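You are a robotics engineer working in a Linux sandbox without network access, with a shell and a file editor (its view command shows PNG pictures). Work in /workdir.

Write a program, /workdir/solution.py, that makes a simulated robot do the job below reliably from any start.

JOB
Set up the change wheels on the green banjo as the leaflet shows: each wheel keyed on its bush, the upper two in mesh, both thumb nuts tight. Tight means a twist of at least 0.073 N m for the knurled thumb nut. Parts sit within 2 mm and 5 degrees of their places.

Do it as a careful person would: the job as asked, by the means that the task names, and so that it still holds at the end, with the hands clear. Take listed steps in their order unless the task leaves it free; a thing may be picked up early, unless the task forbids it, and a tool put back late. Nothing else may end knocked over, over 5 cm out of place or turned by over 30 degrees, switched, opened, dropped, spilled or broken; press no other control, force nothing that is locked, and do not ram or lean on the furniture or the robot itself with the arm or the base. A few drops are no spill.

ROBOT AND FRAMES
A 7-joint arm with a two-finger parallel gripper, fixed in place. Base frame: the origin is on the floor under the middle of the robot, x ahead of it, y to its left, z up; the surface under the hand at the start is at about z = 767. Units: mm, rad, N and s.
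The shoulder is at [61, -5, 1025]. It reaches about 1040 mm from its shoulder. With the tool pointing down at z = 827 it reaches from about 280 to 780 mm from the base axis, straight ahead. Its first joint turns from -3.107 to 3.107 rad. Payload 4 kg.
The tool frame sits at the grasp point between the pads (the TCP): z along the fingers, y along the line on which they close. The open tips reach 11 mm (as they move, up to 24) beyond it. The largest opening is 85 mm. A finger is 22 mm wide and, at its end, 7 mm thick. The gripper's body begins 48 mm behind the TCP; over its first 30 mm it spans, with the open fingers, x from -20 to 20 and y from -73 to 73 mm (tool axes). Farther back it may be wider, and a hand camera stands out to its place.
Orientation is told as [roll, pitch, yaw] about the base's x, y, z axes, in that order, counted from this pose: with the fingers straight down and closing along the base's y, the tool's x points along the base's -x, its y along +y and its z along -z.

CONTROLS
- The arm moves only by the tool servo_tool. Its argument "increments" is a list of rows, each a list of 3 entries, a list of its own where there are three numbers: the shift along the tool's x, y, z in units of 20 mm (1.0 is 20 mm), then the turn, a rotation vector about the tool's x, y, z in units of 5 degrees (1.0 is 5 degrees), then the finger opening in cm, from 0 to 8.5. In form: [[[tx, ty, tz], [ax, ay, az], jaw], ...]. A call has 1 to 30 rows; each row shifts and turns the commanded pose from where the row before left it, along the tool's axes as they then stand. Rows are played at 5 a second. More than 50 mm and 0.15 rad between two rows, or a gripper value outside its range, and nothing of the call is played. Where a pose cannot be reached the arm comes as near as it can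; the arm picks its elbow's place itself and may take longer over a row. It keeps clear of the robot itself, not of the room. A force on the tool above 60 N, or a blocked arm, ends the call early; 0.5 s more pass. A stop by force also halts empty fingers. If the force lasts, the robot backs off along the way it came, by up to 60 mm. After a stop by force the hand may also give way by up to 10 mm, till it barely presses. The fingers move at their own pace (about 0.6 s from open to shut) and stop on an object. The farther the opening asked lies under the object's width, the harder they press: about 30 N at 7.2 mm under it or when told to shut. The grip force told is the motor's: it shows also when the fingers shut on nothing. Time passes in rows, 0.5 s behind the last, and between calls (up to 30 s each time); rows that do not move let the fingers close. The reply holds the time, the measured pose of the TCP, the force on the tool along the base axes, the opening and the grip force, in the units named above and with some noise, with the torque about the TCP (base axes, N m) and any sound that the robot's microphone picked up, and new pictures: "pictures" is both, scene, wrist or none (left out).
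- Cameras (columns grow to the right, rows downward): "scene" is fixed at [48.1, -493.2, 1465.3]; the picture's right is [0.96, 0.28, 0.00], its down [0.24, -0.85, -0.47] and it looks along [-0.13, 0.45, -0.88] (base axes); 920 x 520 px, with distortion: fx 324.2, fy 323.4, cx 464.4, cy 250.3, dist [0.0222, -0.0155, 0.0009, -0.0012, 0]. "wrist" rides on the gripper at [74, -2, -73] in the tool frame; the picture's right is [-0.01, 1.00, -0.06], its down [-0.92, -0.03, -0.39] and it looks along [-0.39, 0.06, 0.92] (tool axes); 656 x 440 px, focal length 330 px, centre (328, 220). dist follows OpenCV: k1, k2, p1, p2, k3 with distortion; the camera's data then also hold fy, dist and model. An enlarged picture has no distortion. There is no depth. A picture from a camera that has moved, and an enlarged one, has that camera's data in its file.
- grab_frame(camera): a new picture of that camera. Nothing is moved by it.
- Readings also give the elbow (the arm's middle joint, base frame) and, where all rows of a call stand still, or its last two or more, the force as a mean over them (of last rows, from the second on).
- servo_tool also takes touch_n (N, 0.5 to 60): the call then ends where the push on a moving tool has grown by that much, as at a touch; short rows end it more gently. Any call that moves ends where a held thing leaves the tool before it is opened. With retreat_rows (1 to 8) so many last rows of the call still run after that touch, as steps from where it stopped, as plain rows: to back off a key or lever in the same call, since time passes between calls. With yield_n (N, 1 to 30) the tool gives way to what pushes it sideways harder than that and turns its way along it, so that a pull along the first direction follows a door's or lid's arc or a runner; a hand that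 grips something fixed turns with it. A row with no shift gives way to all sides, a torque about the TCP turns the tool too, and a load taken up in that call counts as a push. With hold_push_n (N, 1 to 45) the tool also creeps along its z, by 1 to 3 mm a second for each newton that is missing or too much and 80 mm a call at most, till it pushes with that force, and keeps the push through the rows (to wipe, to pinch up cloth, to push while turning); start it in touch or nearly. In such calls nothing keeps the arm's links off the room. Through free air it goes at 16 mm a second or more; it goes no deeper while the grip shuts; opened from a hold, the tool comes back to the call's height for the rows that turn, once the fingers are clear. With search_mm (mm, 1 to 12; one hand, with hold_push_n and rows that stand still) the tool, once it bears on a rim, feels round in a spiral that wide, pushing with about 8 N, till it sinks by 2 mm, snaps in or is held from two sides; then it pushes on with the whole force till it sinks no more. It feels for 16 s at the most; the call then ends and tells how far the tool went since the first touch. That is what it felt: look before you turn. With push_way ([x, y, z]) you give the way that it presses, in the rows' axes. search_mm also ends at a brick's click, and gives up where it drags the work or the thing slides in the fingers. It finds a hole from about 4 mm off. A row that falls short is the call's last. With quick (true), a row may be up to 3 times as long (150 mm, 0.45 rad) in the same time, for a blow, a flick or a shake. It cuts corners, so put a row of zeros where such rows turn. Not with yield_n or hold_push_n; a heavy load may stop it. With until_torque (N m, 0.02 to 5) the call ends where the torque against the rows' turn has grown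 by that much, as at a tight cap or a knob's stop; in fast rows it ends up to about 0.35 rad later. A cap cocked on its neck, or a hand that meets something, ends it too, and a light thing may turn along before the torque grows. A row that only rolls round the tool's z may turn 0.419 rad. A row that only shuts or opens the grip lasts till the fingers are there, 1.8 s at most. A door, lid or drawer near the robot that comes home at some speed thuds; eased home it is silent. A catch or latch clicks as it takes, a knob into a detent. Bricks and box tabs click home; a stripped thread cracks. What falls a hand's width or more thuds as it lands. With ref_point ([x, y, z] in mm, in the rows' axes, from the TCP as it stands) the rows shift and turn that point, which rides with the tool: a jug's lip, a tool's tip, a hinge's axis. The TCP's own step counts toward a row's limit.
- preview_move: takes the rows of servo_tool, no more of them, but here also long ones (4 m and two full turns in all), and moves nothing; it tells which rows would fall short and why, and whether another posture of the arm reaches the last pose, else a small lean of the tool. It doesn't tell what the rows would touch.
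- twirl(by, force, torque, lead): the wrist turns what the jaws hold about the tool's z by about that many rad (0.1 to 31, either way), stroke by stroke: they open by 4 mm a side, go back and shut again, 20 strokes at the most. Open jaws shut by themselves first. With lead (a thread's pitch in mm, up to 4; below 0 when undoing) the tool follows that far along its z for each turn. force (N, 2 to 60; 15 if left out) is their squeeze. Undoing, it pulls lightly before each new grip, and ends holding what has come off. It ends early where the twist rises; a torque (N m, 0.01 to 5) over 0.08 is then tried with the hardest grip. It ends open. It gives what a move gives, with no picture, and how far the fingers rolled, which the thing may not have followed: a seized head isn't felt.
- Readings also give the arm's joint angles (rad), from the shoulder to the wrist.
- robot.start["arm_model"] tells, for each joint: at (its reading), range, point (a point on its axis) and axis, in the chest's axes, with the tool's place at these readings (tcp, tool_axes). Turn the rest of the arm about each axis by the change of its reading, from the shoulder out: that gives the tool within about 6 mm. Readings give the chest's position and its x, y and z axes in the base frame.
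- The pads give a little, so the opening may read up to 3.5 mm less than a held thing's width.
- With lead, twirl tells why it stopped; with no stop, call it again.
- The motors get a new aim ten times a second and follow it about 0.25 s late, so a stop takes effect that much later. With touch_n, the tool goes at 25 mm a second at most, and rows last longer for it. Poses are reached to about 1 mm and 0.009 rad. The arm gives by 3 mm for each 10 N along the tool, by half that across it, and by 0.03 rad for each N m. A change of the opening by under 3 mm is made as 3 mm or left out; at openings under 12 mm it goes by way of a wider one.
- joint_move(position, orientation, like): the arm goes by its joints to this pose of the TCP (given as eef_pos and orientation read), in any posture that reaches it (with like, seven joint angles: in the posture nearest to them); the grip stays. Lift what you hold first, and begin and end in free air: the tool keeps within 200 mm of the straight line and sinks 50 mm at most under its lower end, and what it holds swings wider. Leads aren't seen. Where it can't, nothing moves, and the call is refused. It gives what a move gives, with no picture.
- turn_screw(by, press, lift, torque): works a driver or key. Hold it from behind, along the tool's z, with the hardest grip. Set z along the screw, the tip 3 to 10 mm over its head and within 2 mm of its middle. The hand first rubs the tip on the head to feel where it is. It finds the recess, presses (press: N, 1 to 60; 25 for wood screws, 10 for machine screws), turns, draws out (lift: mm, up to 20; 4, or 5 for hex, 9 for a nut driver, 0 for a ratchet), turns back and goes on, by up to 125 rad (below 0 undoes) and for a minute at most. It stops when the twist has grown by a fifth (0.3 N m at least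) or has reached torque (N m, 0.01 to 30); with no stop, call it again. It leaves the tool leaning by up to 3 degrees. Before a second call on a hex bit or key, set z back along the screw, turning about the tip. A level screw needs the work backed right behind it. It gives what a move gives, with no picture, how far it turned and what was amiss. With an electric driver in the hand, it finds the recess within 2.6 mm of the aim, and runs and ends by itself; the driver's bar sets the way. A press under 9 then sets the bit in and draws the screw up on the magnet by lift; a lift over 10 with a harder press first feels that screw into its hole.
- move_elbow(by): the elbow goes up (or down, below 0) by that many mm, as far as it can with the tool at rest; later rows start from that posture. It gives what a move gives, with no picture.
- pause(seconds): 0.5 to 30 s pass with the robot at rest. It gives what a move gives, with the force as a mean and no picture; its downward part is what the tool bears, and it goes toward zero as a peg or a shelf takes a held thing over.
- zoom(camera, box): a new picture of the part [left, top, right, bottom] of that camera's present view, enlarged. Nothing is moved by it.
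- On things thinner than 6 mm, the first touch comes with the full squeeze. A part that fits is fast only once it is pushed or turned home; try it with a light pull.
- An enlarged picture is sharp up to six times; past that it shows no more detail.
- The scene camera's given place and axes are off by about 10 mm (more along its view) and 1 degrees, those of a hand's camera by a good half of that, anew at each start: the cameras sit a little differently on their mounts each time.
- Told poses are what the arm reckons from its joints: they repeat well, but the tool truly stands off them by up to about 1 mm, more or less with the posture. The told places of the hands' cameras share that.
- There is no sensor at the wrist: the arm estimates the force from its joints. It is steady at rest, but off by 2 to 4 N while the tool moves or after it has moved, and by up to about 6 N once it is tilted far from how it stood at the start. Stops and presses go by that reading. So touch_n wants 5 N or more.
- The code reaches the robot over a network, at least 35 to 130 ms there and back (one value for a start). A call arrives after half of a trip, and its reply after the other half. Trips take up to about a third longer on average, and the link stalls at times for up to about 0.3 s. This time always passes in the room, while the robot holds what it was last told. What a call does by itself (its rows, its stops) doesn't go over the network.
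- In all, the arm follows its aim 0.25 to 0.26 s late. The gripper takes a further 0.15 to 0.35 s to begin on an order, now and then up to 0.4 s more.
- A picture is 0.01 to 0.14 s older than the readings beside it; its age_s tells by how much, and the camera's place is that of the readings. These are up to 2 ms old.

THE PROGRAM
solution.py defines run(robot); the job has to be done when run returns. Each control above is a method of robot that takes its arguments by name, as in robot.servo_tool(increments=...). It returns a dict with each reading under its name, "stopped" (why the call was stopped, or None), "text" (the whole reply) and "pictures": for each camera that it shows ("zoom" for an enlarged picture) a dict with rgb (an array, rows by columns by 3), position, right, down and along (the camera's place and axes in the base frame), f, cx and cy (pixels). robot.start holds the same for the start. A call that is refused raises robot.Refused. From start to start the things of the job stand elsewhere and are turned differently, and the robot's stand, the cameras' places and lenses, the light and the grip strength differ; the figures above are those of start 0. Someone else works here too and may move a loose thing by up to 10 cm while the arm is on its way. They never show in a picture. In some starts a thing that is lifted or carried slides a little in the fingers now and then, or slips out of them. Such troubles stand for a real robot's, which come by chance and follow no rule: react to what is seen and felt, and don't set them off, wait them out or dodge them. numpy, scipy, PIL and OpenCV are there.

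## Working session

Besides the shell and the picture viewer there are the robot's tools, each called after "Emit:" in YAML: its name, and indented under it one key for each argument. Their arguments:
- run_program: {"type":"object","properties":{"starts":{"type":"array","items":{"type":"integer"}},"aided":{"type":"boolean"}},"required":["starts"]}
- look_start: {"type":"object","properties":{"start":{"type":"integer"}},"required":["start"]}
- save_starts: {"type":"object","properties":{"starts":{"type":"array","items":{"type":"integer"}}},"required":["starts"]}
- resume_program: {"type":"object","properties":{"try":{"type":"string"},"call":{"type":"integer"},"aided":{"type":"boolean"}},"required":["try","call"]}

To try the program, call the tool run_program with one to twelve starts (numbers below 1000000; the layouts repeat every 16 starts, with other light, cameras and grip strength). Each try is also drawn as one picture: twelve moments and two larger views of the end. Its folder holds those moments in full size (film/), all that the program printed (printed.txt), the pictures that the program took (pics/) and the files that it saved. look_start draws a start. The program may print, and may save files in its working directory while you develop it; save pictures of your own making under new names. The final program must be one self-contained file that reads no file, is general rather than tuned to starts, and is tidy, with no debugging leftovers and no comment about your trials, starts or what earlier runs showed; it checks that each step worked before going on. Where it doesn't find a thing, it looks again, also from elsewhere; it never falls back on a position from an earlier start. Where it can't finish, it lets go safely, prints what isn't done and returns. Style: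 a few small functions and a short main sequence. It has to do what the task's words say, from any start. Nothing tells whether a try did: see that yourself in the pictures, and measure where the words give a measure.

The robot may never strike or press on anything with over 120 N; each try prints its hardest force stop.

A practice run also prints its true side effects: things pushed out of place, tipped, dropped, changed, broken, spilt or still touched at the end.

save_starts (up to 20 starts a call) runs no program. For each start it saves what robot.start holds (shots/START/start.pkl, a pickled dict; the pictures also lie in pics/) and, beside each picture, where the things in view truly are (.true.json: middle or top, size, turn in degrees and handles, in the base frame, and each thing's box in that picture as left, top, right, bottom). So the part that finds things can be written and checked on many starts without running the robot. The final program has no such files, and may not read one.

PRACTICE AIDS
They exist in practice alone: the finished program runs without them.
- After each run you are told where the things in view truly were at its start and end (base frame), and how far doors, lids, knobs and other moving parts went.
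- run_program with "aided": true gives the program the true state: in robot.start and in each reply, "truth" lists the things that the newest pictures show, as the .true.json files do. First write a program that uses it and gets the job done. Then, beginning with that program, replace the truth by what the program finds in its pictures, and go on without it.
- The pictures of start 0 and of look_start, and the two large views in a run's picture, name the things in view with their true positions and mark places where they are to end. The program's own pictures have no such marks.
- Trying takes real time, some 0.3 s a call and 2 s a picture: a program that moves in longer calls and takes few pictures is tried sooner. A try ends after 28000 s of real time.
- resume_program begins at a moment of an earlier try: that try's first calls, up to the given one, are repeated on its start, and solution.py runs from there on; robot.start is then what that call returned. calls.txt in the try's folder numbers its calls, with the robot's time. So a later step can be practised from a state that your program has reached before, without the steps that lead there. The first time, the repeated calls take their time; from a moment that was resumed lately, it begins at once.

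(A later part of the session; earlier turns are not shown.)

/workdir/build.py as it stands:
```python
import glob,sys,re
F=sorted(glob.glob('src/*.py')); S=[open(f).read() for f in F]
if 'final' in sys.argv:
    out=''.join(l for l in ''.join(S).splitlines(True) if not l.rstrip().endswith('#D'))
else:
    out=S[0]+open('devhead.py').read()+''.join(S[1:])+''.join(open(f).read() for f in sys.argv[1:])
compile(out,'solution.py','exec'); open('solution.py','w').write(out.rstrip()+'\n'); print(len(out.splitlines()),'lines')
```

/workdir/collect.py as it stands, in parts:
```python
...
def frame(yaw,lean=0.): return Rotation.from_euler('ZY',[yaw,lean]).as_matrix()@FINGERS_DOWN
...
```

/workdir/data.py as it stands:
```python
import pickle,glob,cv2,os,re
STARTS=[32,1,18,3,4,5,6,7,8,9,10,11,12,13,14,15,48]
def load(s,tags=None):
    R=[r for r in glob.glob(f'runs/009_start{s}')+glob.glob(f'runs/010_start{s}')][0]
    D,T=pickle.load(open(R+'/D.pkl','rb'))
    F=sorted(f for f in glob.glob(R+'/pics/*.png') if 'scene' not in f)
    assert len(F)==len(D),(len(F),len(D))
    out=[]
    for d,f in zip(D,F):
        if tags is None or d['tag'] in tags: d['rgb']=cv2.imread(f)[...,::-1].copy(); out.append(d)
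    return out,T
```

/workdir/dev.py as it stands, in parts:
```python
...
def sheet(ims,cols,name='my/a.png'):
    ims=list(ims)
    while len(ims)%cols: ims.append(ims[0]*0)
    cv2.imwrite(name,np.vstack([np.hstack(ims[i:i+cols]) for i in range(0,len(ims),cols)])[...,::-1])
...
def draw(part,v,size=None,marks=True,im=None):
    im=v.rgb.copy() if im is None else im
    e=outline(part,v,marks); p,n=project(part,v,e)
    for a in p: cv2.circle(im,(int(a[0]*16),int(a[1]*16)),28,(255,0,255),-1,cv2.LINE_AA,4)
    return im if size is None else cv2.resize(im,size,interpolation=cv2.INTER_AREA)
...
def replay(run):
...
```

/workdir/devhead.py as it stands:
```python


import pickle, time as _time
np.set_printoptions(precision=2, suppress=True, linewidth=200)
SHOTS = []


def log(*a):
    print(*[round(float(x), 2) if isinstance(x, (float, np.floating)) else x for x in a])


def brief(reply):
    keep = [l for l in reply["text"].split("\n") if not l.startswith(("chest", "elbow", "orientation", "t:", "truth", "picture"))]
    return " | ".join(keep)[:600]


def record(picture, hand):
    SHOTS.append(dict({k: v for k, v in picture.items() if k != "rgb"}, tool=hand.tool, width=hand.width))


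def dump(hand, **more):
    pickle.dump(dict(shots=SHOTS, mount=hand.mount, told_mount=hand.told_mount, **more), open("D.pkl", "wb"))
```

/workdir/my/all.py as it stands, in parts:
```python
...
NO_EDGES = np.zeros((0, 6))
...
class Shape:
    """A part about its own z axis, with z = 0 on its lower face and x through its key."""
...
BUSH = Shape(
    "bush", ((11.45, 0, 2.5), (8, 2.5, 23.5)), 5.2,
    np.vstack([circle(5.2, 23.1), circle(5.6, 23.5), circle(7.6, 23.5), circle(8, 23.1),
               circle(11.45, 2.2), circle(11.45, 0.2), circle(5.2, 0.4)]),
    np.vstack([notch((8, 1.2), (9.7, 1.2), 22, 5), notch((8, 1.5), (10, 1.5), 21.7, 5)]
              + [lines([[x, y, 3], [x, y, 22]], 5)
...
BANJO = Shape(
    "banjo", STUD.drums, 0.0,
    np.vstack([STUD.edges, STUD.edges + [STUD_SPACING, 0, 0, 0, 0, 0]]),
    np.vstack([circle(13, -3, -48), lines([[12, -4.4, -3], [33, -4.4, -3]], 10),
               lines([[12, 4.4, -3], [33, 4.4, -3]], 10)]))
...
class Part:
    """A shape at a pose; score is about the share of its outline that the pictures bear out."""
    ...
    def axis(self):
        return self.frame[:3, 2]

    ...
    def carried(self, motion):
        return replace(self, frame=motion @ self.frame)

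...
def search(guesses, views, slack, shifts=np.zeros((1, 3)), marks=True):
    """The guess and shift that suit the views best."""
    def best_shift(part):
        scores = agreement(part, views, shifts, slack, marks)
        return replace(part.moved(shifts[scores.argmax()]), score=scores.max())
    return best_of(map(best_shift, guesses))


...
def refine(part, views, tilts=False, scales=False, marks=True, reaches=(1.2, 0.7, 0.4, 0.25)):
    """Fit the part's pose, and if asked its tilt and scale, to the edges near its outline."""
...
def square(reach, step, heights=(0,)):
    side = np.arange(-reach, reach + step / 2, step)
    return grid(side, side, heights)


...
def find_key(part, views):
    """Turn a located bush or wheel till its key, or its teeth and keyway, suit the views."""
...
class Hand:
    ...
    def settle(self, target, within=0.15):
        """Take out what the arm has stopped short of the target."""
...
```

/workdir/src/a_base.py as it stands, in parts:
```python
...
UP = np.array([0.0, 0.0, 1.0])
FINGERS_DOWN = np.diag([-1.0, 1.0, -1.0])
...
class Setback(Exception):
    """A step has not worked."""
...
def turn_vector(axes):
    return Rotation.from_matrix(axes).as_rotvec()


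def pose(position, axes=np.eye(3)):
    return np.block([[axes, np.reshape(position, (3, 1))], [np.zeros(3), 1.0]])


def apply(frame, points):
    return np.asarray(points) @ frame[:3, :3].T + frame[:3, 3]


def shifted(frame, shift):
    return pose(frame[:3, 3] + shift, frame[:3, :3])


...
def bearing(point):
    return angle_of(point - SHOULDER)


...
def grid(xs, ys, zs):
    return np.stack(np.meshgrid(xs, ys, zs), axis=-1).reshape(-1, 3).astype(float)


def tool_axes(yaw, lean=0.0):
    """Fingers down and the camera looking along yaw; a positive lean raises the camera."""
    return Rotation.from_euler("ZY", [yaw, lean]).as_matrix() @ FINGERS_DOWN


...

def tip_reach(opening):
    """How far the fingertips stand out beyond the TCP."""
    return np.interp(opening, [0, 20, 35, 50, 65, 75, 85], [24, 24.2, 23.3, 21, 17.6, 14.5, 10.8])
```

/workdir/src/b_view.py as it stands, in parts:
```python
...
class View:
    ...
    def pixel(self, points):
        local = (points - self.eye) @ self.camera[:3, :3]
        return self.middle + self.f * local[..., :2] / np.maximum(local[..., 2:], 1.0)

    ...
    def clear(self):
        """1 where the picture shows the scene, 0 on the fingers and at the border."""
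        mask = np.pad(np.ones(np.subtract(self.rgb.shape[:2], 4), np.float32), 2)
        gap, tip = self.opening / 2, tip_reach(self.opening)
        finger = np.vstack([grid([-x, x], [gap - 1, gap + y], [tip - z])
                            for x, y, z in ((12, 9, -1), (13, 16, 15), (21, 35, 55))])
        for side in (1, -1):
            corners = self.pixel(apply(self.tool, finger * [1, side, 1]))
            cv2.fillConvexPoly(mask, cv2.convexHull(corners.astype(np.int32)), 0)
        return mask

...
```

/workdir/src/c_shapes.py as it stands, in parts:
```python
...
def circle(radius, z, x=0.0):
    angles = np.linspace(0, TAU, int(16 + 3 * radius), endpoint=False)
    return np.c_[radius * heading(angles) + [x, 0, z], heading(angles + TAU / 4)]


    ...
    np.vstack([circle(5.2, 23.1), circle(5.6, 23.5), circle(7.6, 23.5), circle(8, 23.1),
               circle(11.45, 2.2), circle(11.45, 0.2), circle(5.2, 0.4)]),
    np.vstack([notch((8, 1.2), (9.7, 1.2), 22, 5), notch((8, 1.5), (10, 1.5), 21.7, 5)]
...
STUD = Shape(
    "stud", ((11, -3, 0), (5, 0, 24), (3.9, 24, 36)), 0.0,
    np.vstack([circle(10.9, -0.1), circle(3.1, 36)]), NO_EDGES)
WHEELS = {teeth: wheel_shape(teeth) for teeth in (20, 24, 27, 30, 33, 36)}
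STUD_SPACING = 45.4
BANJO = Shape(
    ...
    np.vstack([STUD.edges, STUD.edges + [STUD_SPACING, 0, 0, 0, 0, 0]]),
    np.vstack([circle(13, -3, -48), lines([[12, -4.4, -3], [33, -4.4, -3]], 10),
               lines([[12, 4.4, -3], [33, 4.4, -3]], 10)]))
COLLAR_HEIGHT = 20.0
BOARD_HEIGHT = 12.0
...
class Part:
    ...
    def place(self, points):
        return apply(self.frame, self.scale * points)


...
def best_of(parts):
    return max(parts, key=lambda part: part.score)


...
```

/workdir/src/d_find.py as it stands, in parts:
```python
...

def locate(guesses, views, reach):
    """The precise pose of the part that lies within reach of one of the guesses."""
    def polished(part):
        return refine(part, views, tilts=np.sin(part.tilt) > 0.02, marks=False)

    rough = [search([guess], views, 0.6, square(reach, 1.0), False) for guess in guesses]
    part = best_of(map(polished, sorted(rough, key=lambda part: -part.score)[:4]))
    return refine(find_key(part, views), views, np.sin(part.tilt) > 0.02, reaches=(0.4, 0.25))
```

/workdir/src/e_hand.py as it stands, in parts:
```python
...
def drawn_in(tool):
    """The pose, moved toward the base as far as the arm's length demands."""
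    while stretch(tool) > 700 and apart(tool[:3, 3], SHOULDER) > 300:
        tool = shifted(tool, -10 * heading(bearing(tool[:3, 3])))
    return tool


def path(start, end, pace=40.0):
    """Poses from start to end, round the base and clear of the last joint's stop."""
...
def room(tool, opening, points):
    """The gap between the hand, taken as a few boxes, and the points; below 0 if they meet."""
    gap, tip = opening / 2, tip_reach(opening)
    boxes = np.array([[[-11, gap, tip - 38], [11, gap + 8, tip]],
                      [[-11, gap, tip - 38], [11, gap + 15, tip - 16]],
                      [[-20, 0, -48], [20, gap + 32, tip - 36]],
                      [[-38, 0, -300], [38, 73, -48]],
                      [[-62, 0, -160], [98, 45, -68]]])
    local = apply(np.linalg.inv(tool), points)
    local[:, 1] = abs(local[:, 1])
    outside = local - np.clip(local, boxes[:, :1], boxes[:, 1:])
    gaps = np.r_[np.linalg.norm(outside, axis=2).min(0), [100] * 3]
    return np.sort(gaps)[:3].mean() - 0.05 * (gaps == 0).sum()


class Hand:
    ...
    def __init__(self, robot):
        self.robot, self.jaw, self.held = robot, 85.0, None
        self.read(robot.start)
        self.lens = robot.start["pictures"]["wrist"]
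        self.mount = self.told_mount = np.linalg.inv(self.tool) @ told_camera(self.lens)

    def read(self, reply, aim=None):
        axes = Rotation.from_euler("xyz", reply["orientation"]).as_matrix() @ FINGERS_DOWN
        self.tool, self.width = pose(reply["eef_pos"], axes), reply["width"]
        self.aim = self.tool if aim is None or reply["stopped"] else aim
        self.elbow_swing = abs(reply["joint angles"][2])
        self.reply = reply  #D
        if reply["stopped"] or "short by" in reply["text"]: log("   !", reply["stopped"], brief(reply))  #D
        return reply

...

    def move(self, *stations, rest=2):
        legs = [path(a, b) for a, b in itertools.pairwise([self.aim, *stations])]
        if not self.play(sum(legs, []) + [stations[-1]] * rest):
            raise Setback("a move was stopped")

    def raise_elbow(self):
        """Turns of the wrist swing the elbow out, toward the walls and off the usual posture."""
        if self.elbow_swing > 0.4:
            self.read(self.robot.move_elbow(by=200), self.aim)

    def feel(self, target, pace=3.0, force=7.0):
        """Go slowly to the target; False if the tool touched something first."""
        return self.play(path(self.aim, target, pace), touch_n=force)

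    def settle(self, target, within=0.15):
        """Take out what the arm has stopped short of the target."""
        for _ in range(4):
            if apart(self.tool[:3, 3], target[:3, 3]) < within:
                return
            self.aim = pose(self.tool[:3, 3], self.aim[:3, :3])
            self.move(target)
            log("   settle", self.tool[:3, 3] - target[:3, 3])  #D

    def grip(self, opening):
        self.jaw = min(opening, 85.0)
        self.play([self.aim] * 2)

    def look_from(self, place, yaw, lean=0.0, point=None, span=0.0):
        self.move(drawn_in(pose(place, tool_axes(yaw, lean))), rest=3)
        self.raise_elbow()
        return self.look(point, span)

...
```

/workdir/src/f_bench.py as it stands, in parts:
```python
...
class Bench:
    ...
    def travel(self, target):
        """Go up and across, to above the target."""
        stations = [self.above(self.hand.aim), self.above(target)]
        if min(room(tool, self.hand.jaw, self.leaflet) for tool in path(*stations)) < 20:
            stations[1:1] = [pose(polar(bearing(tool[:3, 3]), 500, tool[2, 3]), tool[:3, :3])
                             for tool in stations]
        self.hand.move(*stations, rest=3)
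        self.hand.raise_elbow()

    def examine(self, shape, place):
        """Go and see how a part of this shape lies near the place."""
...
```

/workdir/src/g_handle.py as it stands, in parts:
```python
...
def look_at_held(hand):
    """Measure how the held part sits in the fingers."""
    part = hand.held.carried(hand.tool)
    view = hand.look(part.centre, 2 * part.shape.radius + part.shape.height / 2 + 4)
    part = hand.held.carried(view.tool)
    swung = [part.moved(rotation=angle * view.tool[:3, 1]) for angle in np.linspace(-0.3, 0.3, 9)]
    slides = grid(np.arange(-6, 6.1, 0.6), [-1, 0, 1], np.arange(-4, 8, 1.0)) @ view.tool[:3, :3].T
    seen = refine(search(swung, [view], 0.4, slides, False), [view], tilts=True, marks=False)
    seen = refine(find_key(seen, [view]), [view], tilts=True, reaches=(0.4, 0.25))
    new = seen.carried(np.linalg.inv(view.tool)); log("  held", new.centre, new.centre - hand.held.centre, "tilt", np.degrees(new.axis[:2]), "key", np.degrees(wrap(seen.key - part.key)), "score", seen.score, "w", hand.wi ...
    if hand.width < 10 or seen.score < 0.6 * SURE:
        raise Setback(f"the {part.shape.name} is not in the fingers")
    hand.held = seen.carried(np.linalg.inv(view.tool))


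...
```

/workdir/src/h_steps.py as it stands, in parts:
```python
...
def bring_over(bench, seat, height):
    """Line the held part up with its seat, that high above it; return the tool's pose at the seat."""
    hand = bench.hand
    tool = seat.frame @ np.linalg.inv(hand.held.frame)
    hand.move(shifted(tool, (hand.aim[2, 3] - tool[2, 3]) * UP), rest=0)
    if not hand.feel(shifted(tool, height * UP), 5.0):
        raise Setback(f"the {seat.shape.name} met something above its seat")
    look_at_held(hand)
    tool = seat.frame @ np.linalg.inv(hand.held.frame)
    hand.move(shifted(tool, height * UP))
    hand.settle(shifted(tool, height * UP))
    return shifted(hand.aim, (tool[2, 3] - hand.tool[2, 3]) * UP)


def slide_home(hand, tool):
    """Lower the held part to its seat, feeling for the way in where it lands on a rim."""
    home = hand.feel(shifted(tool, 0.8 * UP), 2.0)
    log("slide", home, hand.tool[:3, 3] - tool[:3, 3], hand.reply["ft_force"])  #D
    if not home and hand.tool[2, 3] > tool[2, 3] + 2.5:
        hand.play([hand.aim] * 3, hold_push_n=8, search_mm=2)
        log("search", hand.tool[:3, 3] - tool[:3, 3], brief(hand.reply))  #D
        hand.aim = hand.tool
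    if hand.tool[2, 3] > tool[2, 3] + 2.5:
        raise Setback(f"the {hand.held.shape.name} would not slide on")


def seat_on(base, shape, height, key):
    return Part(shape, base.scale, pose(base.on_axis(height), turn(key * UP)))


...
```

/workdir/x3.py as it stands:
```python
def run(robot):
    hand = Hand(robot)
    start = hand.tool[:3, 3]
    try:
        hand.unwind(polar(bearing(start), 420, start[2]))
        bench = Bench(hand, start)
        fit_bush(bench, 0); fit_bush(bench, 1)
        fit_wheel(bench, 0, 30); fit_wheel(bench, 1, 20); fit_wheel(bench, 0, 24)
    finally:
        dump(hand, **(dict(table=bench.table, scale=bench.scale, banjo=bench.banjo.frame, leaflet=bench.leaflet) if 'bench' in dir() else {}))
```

```bash
cd /workdir && head -24 runs/016_start1/printed.txt | cut -c1-200; cat > last.py <<'E'
import sys
from dev import *
h,V,D=replay(sys.argv[1]); I=eval(sys.argv[2]); k=float(sys.argv[3]) if len(sys.argv)>3 else .5
ims=[]
for i in I:
    im=cv2.resize(V[i].rgb,None,fx=k,fy=k,interpolation=cv2.INTER_AREA); cv2.putText(im,str(i%len(V)),(2,14),0,.5,(255,255,0)); ims.append(im)
sheet(ims,int(2/k))
E
python last.py 016_start1 "range(-8,0)"
```

```text
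facing 0.37 700.2 [ 1.25 -4.17 -1.22]
level 706.98 [ 2.03 -3.41 -0.31]
green [543.18 145.29 706.98] 0.24 0.53 [531.09 141.9  711.98]
pair 0.9612 0.76 [529.97 142.11 709.07] 13.84
pair 0.9558 0.72 [530.68 142.38 709.81] 13.86
pair 0.9589 0.79 [530.91 142.42 709.46] 13.76
pair 0.9615 0.78 [530.19 142.59 708.5 ] 13.55
banjo 0.9623 0.9601 0.60 [530.29 142.37 708.82] 689.62
leaflet 248 97 [ 0.83  0.1  -0.55] [355.03 160.74   5.75]
examine bush [ 545.93 -104.26  712.42] [1.3  0.59 0.39] tilt 0.0 score 0.79
grasp bush spin 5.14 lean 0.0 room 17.01 cost 0.06
  again [ 0.14 -0.03 -0.1 ] key -0.51 score 0.83
grasp bush spin 5.13 lean 0.0 room 16.91 cost 0.06
  held [-0.86  1.4  25.32] [-1.25  0.2   1.43] tilt [ 1.66 -0.07] key -2.25 score 0.6 w 15.2
  again [ 0.97  0.49 -1.69] key 0.0 score 0.91
  held [-1.92  1.38 26.14] [-1.06 -0.01  0.82] tilt [2.6  0.26] key -124.18 score 0.56 w 15.2
   settle [-0.03  0.69  0.13]
   settle [-0.13 -0.41  0.43]
   settle [-0.43 -0.41 -0.67]
   settle [0.87 0.29 0.33]
   ! stopped in row 5: the force on the tool changed by as much as was asked; the commanded pose now lies on the row's line, as far along as the tool got eef_pos: [533.8, 143.5, 778.9] | ft_force: [-0
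slide False [ 0.87  0.79 34.63] [-0.5, -2.2, -1.3]
   ! stopped in row 3: it sank and bears again, or is held from two sides; the commanded pose is now the measured one eef_pos: [529.2, 142.6, 745.0] | ft_force: [-0.3, 0.1, 1.1] | mean force: [-1.16, 
search [-3.73 -0.11  0.73] eef_pos: [529.2, 142.6, 745.0] | ft_force: [-0.3, 0.1, 1.1] | mean force: [-1.16, -1.22, 4.1] | ft_torque: [0.04, 0.25, 0.25] | width: 15.2 | finger_force: 36.9 | joint angl
```

View /workdir/my/a.png

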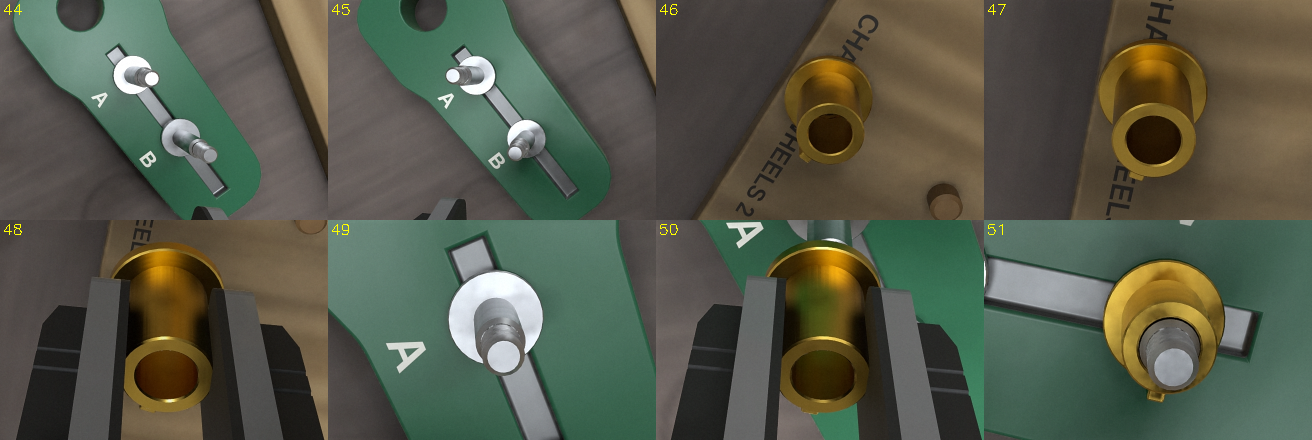

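```bash
cd /workdir
python - <<'E'
from dev import *
h,V,D=replay('016_start1'); ims=[]
for i in (48,50):
    v=V[i]; g=Part(BUSH,D['scale'],v.tool@pose([0.4,1.2,23.9+11.3],FINGERS_DOWN))
    for tilts in (False,True):
        p=refine(search([g],[v],.4,square(2,.4),False),[v],tilts=tilts,marks=False); q=p.carried(np.linalg.inv(v.tool)); print(i,q.centre,np.degrees(q.axis[:2]),p.score)
    im=draw(p,v,marks=False); im[v.clear<.5,2]=140; ims.append(im)
sheet(ims,2)
E
```

```text
48 [ 0.69  1.2  23.96] [0. 0.] 0.7445943385471425
48 [-0.76  1.37 25.18] [ 1.78 -0.02] 0.639614310749463
50 [ 0.79  1.22 23.71] [-0.  0.] 0.7771865333489336
50 [ 0.91  1.2  23.52] [0.39 0.22] 0.7825499400204882
```

View /workdir/my/a.png

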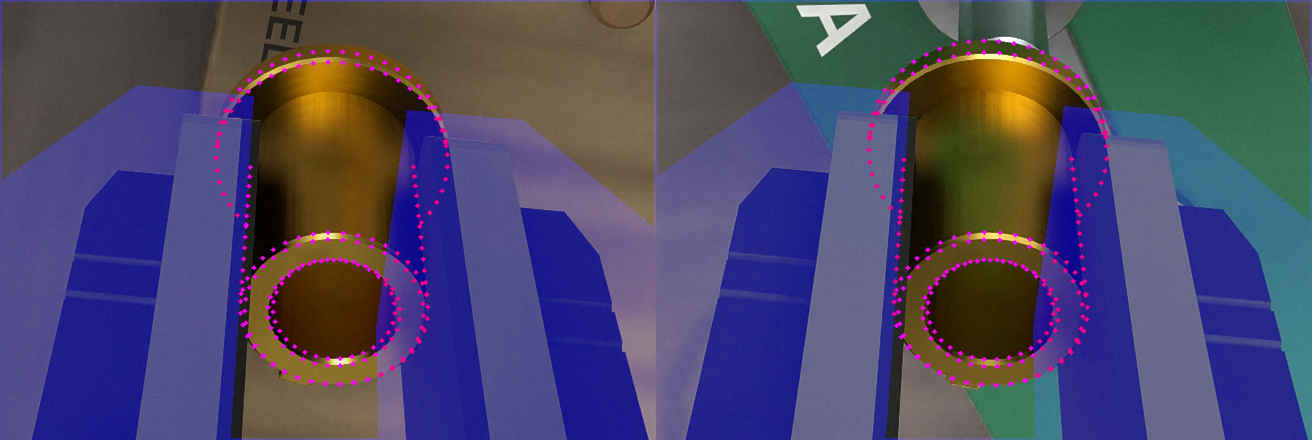

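```bash
cd /workdir && python - <<'E'
def sub(p,*pairs):
    s=open(p).read()
    for a,b in pairs:
        if isinstance(a,tuple):
            i=s.index(a[0]); j=s.index(a[1],i) if a[1] else len(s); s=s[:i]+b+s[j:]
        else:
            assert a in s,(p,a); s=s.replace(a,b)
    open(p,'w').write(s)
import inspect
open('ed.py','w').write('''def sub(p,*pairs):
    s=open(p).read()
    for a,b in pairs:
        if isinstance(a,tuple):
            i=s.index(a[0]); j=s.index(a[1],i) if a[1] else len(s); s=s[:i]+b+s[j:]
        else:
            assert a in s,(p,a); s=s.replace(a,b)
    open(p,'w').write(s)
''')
sub('src/a_base.py',(("def tip_reach",None),'''def tip_reach(opening):
    """How far the fingertips stand out beyond the TCP."""
    return np.interp(opening, [0, 20, 35, 50, 65, 75, 85], [24, 24.2, 23.3, 21, 17.6, 14.5, 10.8])


def finger_boxes(opening):
    """Opposite corners of the boxes that hold one finger, in the tool's frame."""
    gap, tip = opening / 2, tip_reach(opening)
    return np.array([[[-11, gap, tip - 38], [11, gap + 7.5, tip]],
                     [[-9, gap + 6, tip - 38], [9, gap + 12, tip - 4]],
                     [[-9, gap + 6, tip - 38], [9, gap + 16, tip - 12]],
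                     [[-20, gap + 6, -48], [20, gap + 32, tip - 36]]])


'''))
sub('src/b_view.py',(("        gap, tip = self.opening","        return mask"),'''        for box, side in itertools.product(finger_boxes(self.opening), (1, -1)):
            corners = self.pixel(apply(self.tool, grid(*(box.T + [-1, 1])) * [1, side, 1]))
            cv2.fillConvexPoly(mask, cv2.convexHull(corners.astype(np.int32)), 0)
'''))
sub('src/c_shapes.py',("circle(11.45, 2.2), circle(11.45, 0.2), circle(5.2, 0.4)]),","circle(8, 2.55), circle(11.1, 2.5), circle(11.5, 2.1), circle(11.5, 0.3),\n               circle(5.2, 0.4)]),"))
sub('src/e_hand.py',(("    gap, tip = opening / 2","    local = apply"),'''    body = [[[-38, 0, -300], [38, 73, -48]], [[-62, 0, -160], [98, 45, -68]]]
    boxes = np.vstack([finger_boxes(opening), body])
'''),
(("    def settle","    def grip"),''),
(("    def read(","    def move("),'''    def read(self, reply):
        axes = Rotation.from_euler("xyz", reply["orientation"]).as_matrix() @ FINGERS_DOWN
        self.tool, self.width = pose(reply["eef_pos"], axes), reply["width"]
        self.elbow_swing = abs(reply["joint angles"][2])
        self.reply = reply  #D
        if reply["stopped"] or "short by" in reply["text"]: log("   !", brief(reply))  #D
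        return reply["stopped"]

    def unwind(self, place):
        """Take the plain posture, with the elbow up and the wrist unturned."""
        facing = bearing(place)
        self.read(self.robot.joint_move(position=place.tolist(), orientation=[0, 0, facing + 0.5],
                                        like=[facing, 0.4, 0, 1.6, 0, 1.1, -2.6]))
        self.aim = pose(place, tool_axes(facing + 0.5))

    def play(self, poses, **options):
        """Go through the poses; return why the robot stopped on the way, if it did."""
        for first in range(0, len(poses), 30):
            way = [self.aim, *poses[first:first + 30]]
            steps = [np.linalg.inv(a) @ b for a, b in itertools.pairwise(way)]
            rows = [[(step[:3, 3] / 20).tolist(),
                     (np.degrees(turn_vector(step[:3, :3])) / 5).tolist(), self.jaw / 10]
                    for step in steps]
            stop = self.read(self.robot.servo_tool(increments=rows, **options))
            self.aim = self.tool if stop else way[-1]
            if stop and "row's line" in stop:
                self.aim = min(path(way[0], way[-1], 0.1),
                               key=lambda tool: np.linalg.norm(tool - self.tool))
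            if stop:
                return stop
        return None

'''),
("        if not self.play(sum(legs","        if self.play(sum(legs"),
("        return self.play(path(self.aim, target, pace), touch_n=force)","        return not self.play(path(self.aim, target, pace), touch_n=force)"),
("self.read(self.robot.move_elbow(by=200), self.aim)","self.read(self.robot.move_elbow(by=200))"),
("        self.read(robot.start)\n","        self.read(robot.start)\n        self.aim = self.tool\n"))
sub('src/d_find.py',(("def locate",None),'''def polish(guesses, views, shifts, tilts):
    """The best fit that grows out of the guesses and shifts, leaving the key aside."""
    rough = sorted((search([guess], views, 0.5, shifts, False) for guess in guesses),
                   key=lambda part: -part.score)
    fits = [refine(part, views, marks=False) for part in rough[:4]]
    fits += [refine(part, views, tilts=True, marks=False, reaches=(0.7, 0.5, 0.4, 0.25))
             for part in fits if tilts or np.sin(part.tilt) > 0.02]
    return best_of(fits)


def locate(guesses, views, reach):
    """The precise pose of the part that lies within reach of one of the guesses."""
    part = polish(guesses, views, square(reach, 0.8), False)
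    return refine(find_key(part, views), views, np.sin(part.tilt) > 0.02, reaches=(0.4, 0.25))


'''))
sub('src/g_handle.py',(("    seen = refine(search(swung","    new = seen"),'''    seen = polish(swung, [view], slides, True)
    if seen.shape.teeth:
        seen = refine(find_key(seen, [view]), [view], tilts=True, reaches=(0.4, 0.25))
'''))
sub('src/h_steps.py',("    hand.settle(shifted(tool, height * UP))\n    return shifted(hand.aim, (tool[2, 3] - hand.tool[2, 3]) * UP)\n","    log('  over', hand.tool[:3, 3] - hand.aim[:3, 3], np.degrees(turn_vector(hand.aim[:3, :3].T @ hand.tool[:3, :3])))  #D\n    return tool\n"),
(", brief(hand.reply))  #D\n        hand.aim = hand.tool\n",")  #D\n"))
sub('src/f_bench.py',("        self.hand.raise_elbow()\n","        self.hand.raise_elbow()\n        log('  off', self.hand.tool[:3, 3] - self.hand.aim[:3, 3])  #D\n"))
sub('devhead.py',('"picture"))]','"picture", "eef_pos", "width", "finger", "joint"))]'),('" | ".join(keep)[:600]','" | ".join(keep).split("; the commanded")[0][:500]'))
E
python build.py x3.py
```

```text
1158 lines
```

Emit:
run_program:
  starts: [1]
  aided: true

```text
start 1: the program crashed; ended at 195 s after 119 calls; force stops 0; side effects: train bush b is still touched; picture: runs/017_start1/film.png
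truly, at the start (base frame, mm): gear banjo middle [543.0, 146.0, 717.0], turned 14.0 degrees; keyed bush middle [550.0, -31.0, 713.0], turned 57.0 degrees; keyed bush middle [547.0, -104.0, 713.0], turned -93.0 degrees; thirty tooth wheel middle [562.0, 405.0, 707.0], turned 167.0 degrees; twenty-four tooth wheel middle [625.0, -115.0, 707.0], turned -122.0 degrees; twenty tooth wheel middle [622.0, 329.0, 707.0], turned 24.0 degrees; thirty-six tooth wheel middle [636.0, 401.0, 707.0], turned 83.0 degrees; knurled thumb nut middle [728.0, -4.0, 710.0], turned -179.0 degrees; knurled thumb nut middle [565.0, -156.0, 710.0], turned 95.0 degrees; twenty-seven tooth wheel middle [517.0, 281.0, 707.0], turned -77.0 degrees; change wheel board middle [562.0, 326.0, 699.0], turned -91.0 degrees
truly, at the end (base frame, mm): gear banjo middle [543.0, 146.0, 717.0], turned 14.0 degrees; keyed bush middle [550.0, -31.0, 713.0], turned 57.0 degrees; keyed bush middle [530.0, 142.0, 722.0], turned -31.0 degrees; thirty tooth wheel middle [562.0, 405.0, 707.0], turned 167.0 degrees; twenty tooth wheel middle [622.0, 329.0, 707.0], turned 24.0 degrees; thirty-six tooth wheel middle [636.0, 401.0, 707.0], turned 83.0 degrees; knurled thumb nut middle [728.0, -4.0, 710.0], turned -179.0 degrees; knurled thumb nut middle [565.0, -156.0, 710.0], turned 95.0 degrees; twenty-seven tooth wheel middle [517.0, 281.0, 707.0], turned -77.0 degrees; change wheel board middle [562.0, 326.0, 699.0], turned -91.0 degrees; bush and nut board middle [642.0, -102.0, 699.0], turned -84.0 degrees; thirty-three tooth wheel middle [707.0, -95.0, 707.0], turned -78.0 degrees; change wheel train leaflet middle [870.0, 83.0, 815.0], turned -83.0 degrees
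facing 0.37 698.93 [ 0.98 -4.53 -1.13]
level 706.67 [ 1.84 -3.51 -0.12]
green [543.18 145.29 706.67] 0.24 0.54 [531.09 141.9  711.67]
pair 0.9587 0.76 [529.95 141.98 709.47] 13.79
pair 0.9574 0.73 [530.52 142.39 709.85] 13.89
pair 0.9643 0.80 [530.89 142.31 708.39] 13.79
pair 0.9622 0.77 [530.5  142.61 708.42] 13.63
banjo 0.9585 0.9604 0.59 [530.39 142.35 709.04] 689.84
leaflet 258 96 [-0.83 -0.11  0.55] [338.09 163.49   5.9 ]
  off [-0.61 -0.11  0.86]
examine bush [ 546.3  -104.32  712.65] [ 1.32  0.31 -0.37] tilt 0.0 score 0.74
grasp bush spin 5.12 lean 0.0 room 14.91 cost 0.06
  off [-0.22 -0.79  0.46]
  again [ 0.04 -0.1   0.05] key 0.3 score 0.78
grasp bush spin 5.13 lean 0.0 room 14.91 cost 0.06
  held [ 0.34  1.22 25.78] [ 0.44  1.34 -0.19] tilt [0.63 0.29] key 0.0 score 0.72 w 15.2
  off [-0.5   0.15  1.16]
  again [ 1.03  0.59 -2.16] key 0.0 score 0.9
  held [ 0.35  1.21 25.74] [ 0.02 -0.   -0.04] tilt [0.63 0.29] key 0.0 score 0.76 w 15.2
  over [-0.56  0.33  1.03] [-0.22  0.   -0.07]
slide True [-0.46  0.63  3.  ] [-1.4, -1.1, 3.0]
Traceback (most recent call last):
  File "solution.py", line 1155, in run
    fit_bush(bench, 0); fit_bush(bench, 1)
    ~~~~~~~~^^^^^^^^^^
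  File "solution.py", line 1133, in fit_bush
    slide_home(hand, bring_over(bench, seat, STUD.height * bench.scale + 3))
    ~~~~~~~~~~^^^^^^^^^^^^^^^^^^^^^^^^^^^^^^^^^^^^^^^^^^^^^^^^^^^^^^^^^^^^^^
  File "solution.py", line 1113, in slide_home
    raise Setback(f"the {hand.held.shape.name} would not slide on")
<run_path>.Setback: the bush would not slide on
```

```bash
cd /workdir && tail -n +10 runs/017_start1/printed.txt | cut -c1-220
```

```text
  off [-0.61 -0.11  0.86]
examine bush [ 546.3  -104.32  712.65] [ 1.32  0.31 -0.37] tilt 0.0 score 0.74
grasp bush spin 5.12 lean 0.0 room 14.91 cost 0.06
  off [-0.22 -0.79  0.46]
  again [ 0.04 -0.1   0.05] key 0.3 score 0.78
grasp bush spin 5.13 lean 0.0 room 14.91 cost 0.06
  held [ 0.34  1.22 25.78] [ 0.44  1.34 -0.19] tilt [0.63 0.29] key 0.0 score 0.72 w 15.2
  off [-0.5   0.15  1.16]
  again [ 1.03  0.59 -2.16] key 0.0 score 0.9
  held [ 0.35  1.21 25.74] [ 0.02 -0.   -0.04] tilt [0.63 0.29] key 0.0 score 0.76 w 15.2
  over [-0.56  0.33  1.03] [-0.22  0.   -0.07]
slide True [-0.46  0.63  3.  ] [-1.4, -1.1, 3.0]
Traceback (most recent call last):
  File "solution.py", line 1155, in run
    fit_bush(bench, 0); fit_bush(bench, 1)
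    ~~~~~~~~^^^^^^^^^^
  File "solution.py", line 1133, in fit_bush
    slide_home(hand, bring_over(bench, seat, STUD.height * bench.scale + 3))
    ~~~~~~~~~~^^^^^^^^^^^^^^^^^^^^^^^^^^^^^^^^^^^^^^^^^^^^^^^^^^^^^^^^^^^^^^
  File "solution.py", line 1113, in slide_home
    raise Setback(f"the {hand.held.shape.name} would not slide on")
<run_path>.Setback: the bush would not slide on
```

```bash
cd /workdir && cat > t12.py <<'E'
from dev import *
import matplotlib; 
E
cat > t12.py <<'E'
from dev import *
A={}
for run in ('015_start9','015_start15','015_start4','017_start1'):
    h,V,D=replay(run); g=Part(BANJO,D['scale'],D['banjo'])
    for k in range(4):
        pair=V[-8:] if run[:3]=='015' else V[38:46]
        pair=pair[2*k:2*k+2]; p=refine(g,pair); o=[]
        for nm,r,z,x in (('colA',10.9,-.1,0),('colB',10.9,-.1,45.4),('tipA',3.1,36,0),('tipB',3.1,36,45.4),('hole',13,-3,-48)):
            sh=Shape('c',((r,-1,0),),100,circle(r,0),NO_EDGES,1); c=Part(sh,p.scale,pose(p.place(np.array([x,0,z]))))
            q=refine(c,pair,scales=True,marks=False,reaches=(.5,.4,.3,.25)); l=apply(np.linalg.inv(p.frame),q.foot)/p.scale
            A.setdefault(nm,{}).setdefault(run,[]).append([*l,r*q.scale/p.scale])
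for nm in A: print(nm,*[np.median(x,0) for x in A[nm].values()])
E
python t12.py
```

```text
colA [-0.02 -0.02  0.23 10.79] [-0.1   0.02  0.14 10.86] [-0.04  0.01  0.09 10.84] [-0.05  0.    0.16 10.8 ]
colB [45.54 -0.01  0.17 10.77] [45.49 -0.02  0.05 10.86] [45.53 -0.06  0.14 10.94] [45.53 -0.07  0.18 10.82]
tipA [ 0.02 -0.04 35.62  3.01] [ 0.   -0.07 35.59  3.04] [-0.02 -0.01 35.68  3.06] [-0.14  0.16 35.53  3.06]
tipB [45.59 -0.03 35.61  3.01] [45.57 -0.07 35.47  3.06] [45.66 -0.03 35.48  3.08] [45.54  0.01 35.63  3.04]
hole [-48.22   0.19  -2.69  13.35] [-47.88   0.03  -2.47  13.23] [-48.1    0.15  -2.71  13.6 ] [-48.23   0.19  -2.79  13.4 ]
```

```bash
cd /workdir && python - <<'E'
from ed import sub
sub('src/c_shapes.py',("(3.9, 24, 36))","(3.9, 24, 35.5))"),("circle(10.9, -0.1), circle(3.1, 36)","circle(10.8, 0), circle(3.05, 35.5)"),("STUD_SPACING = 45.4","STUD_SPACING = 45.6"),("circle(13, -3, -48)","circle(13.3, -3, -48)"),("COLLAR_HEIGHT = 20.0","COLLAR_HEIGHT = 20.5"))
sub('src/e_hand.py',(("    def raise_elbow","    def feel"),'''    def arrive(self, *stations):
        """Move through free air, and raise the elbow if turns of the wrist have swung it out."""
        self.move(*stations, rest=3)
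        if self.elbow_swing > 0.4:
            self.read(self.robot.move_elbow(by=200))
        self.aim = shifted(self.aim, (self.tool - self.aim)[:3, 3] / 2)

'''),("""        self.move(drawn_in(pose(place, tool_axes(yaw, lean))), rest=3)
        self.raise_elbow()
""","        self.arrive(drawn_in(pose(place, tool_axes(yaw, lean))))\n"))
sub('src/f_bench.py',("""        self.hand.move(*stations, rest=3)
        self.hand.raise_elbow()
""","        self.hand.arrive(*stations)\n"),("        log('  off', self.hand.tool[:3, 3] - self.hand.aim[:3, 3])  #D\n",""))
sub('src/h_steps.py',(("def slide_home","def seat_on"),'''def slide_home(hand, tool):
    """Press the held part onto its seat, feeling for the way in where it lands on a rim."""
    hand.feel(shifted(tool, -2 * UP), 2.0)
    log("slide", hand.tool[:3, 3] - tool[:3, 3], hand.reply["ft_force"])  #D
    if hand.tool[2, 3] > tool[2, 3] + 3:
        hand.play([hand.aim] * 3, hold_push_n=8, search_mm=2)
        log("search", hand.tool[:3, 3] - tool[:3, 3])  #D
    if hand.tool[2, 3] > tool[2, 3] + 3:
        raise Setback(f"the {hand.held.shape.name} would not slide on")


'''))
sub('src/e_hand.py',('if reply["stopped"] or "short by"','if "row\'s line" not in (reply["stopped"] or "row\'s line") or "short by"'))
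E
python build.py x3.py
```

```text
1157 lines
```

Emit:
run_program:
  starts: [1]
  aided: true

```text
start 1: the program crashed; ended at 199 s after 121 calls; force stops 0; side effects: none; picture: runs/018_start1/film.png
truly, at the start (base frame, mm): gear banjo middle [543.0, 146.0, 717.0], turned 14.0 degrees; keyed bush middle [550.0, -31.0, 713.0], turned 57.0 degrees; keyed bush middle [547.0, -104.0, 713.0], turned -93.0 degrees; thirty tooth wheel middle [562.0, 405.0, 707.0], turned 167.0 degrees; twenty-four tooth wheel middle [625.0, -115.0, 707.0], turned -122.0 degrees; twenty tooth wheel middle [622.0, 329.0, 707.0], turned 24.0 degrees; thirty-six tooth wheel middle [636.0, 401.0, 707.0], turned 83.0 degrees; knurled thumb nut middle [728.0, -4.0, 710.0], turned -179.0 degrees; knurled thumb nut middle [565.0, -156.0, 710.0], turned 95.0 degrees; twenty-seven tooth wheel middle [517.0, 281.0, 707.0], turned -77.0 degrees; change wheel board middle [562.0, 326.0, 699.0], turned -91.0 degrees
truly, at the end (base frame, mm): gear banjo middle [543.0, 146.0, 717.0], turned 14.0 degrees; keyed bush middle [550.0, -31.0, 713.0], turned 57.0 degrees; keyed bush middle [530.0, 142.0, 722.0], turned -120.0 degrees; thirty tooth wheel middle [562.0, 405.0, 707.0], turned 167.0 degrees; twenty-four tooth wheel middle [625.0, -115.0, 707.0], turned -122.0 degrees; twenty tooth wheel middle [622.0, 329.0, 707.0], turned 24.0 degrees; thirty-six tooth wheel middle [636.0, 401.0, 707.0], turned 83.0 degrees; knurled thumb nut middle [728.0, -4.0, 710.0], turned -179.0 degrees; twenty-seven tooth wheel middle [517.0, 281.0, 707.0], turned -77.0 degrees; change wheel board middle [562.0, 326.0, 699.0], turned -91.0 degrees; bush and nut board middle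 [642.0, -102.0, 699.0], turned -84.0 degrees; thirty-three tooth wheel middle [707.0, -95.0, 707.0], turned -78.0 degrees; change wheel train leaflet middle [870.0, 83.0, 815.0], turned -83.0 degrees
facing 0.37 700.29 [ 1.14 -4.5   0.24]
level 706.89 [ 2.02 -3.67 -0.35]
green [543.18 145.29 706.89] 0.24 0.55 [531.09 141.9  711.89]
pair 0.9588 0.82 [529.92 142.01 710.03] 13.71
pair 0.9612 0.85 [530.4  142.38 709.53] 13.67
pair 0.9631 0.86 [530.52 142.36 709.46] 13.69
pair 0.9685 0.72 [530.38 142.59 708.26] 13.49
banjo 0.9577 0.9622 0.68 [530.41 142.34 709.43] 689.7
leaflet 265 90 [-0.83 -0.11  0.55] [331.59 148.98   5.89]
examine bush [ 546.99 -105.11  712.55] [ 0.61  0.85 -0.34] tilt 0.0 score 0.73
grasp bush spin 5.12 lean 0.0 room 14.87 cost 0.06
  again [ 0.19 -0.17 -0.44] key -0.67 score 0.78
grasp bush spin 4.86 lean 0.0 room 15.2 cost 0.06
  held [ 0.66  1.18 24.33] [ 0.49  1.25 -0.8 ] tilt [ 0.71 -0.2 ] key -0.01 score 0.7 w 14.9
  again [ 0.26 -1.13 -1.42] key -0.0 score 0.93
  held [ 0.86  1.15 24.51] [ 0.21 -0.03  0.19] tilt [0.4  0.15] key -0.0 score 0.72 w 14.9
  over [ 0.3  -0.22 -0.48] [ 0.03 -0.    0.02]
slide [0.5  0.48 1.98] [-1.9, -0.6, 1.5]
  again [0.2  0.33 2.39] key -0.1 score 0.72
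Traceback (most recent call last):
  File "solution.py", line 1154, in run
    fit_bush(bench, 0); fit_bush(bench, 1)
    ~~~~~~~~^^^^^^^^^^
  File "solution.py", line 1134, in fit_bush
    confirm(bench, index, seat)
    ~~~~~~~^^^^^^^^^^^^^^^^^^^^
  File "solution.py", line 1123, in confirm
    raise Setback(f"the {seat.shape.name} is not down on its seat")
<run_path>.Setback: the bush is not down on its seat
```

```bash
cd /workdir && tail -n +8 runs/018_start1/printed.txt | cut -c1-220
```

```text
banjo 0.9577 0.9622 0.68 [530.41 142.34 709.43] 689.7
leaflet 265 90 [-0.83 -0.11  0.55] [331.59 148.98   5.89]
examine bush [ 546.99 -105.11  712.55] [ 0.61  0.85 -0.34] tilt 0.0 score 0.73
grasp bush spin 5.12 lean 0.0 room 14.87 cost 0.06
  again [ 0.19 -0.17 -0.44] key -0.67 score 0.78
grasp bush spin 4.86 lean 0.0 room 15.2 cost 0.06
  held [ 0.66  1.18 24.33] [ 0.49  1.25 -0.8 ] tilt [ 0.71 -0.2 ] key -0.01 score 0.7 w 14.9
  again [ 0.26 -1.13 -1.42] key -0.0 score 0.93
  held [ 0.86  1.15 24.51] [ 0.21 -0.03  0.19] tilt [0.4  0.15] key -0.0 score 0.72 w 14.9
  over [ 0.3  -0.22 -0.48] [ 0.03 -0.    0.02]
slide [0.5  0.48 1.98] [-1.9, -0.6, 1.5]
  again [0.2  0.33 2.39] key -0.1 score 0.72
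Traceback (most recent call last):
  File "solution.py", line 1154, in run
    fit_bush(bench, 0); fit_bush(bench, 1)
    ~~~~~~~~^^^^^^^^^^
  File "solution.py", line 1134, in fit_bush
    confirm(bench, index, seat)
    ~~~~~~~^^^^^^^^^^^^^^^^^^^^
  File "solution.py", line 1123, in confirm
    raise Setback(f"the {seat.shape.name} is not down on its seat")
<run_path>.Setback: the bush is not down on its seat
```

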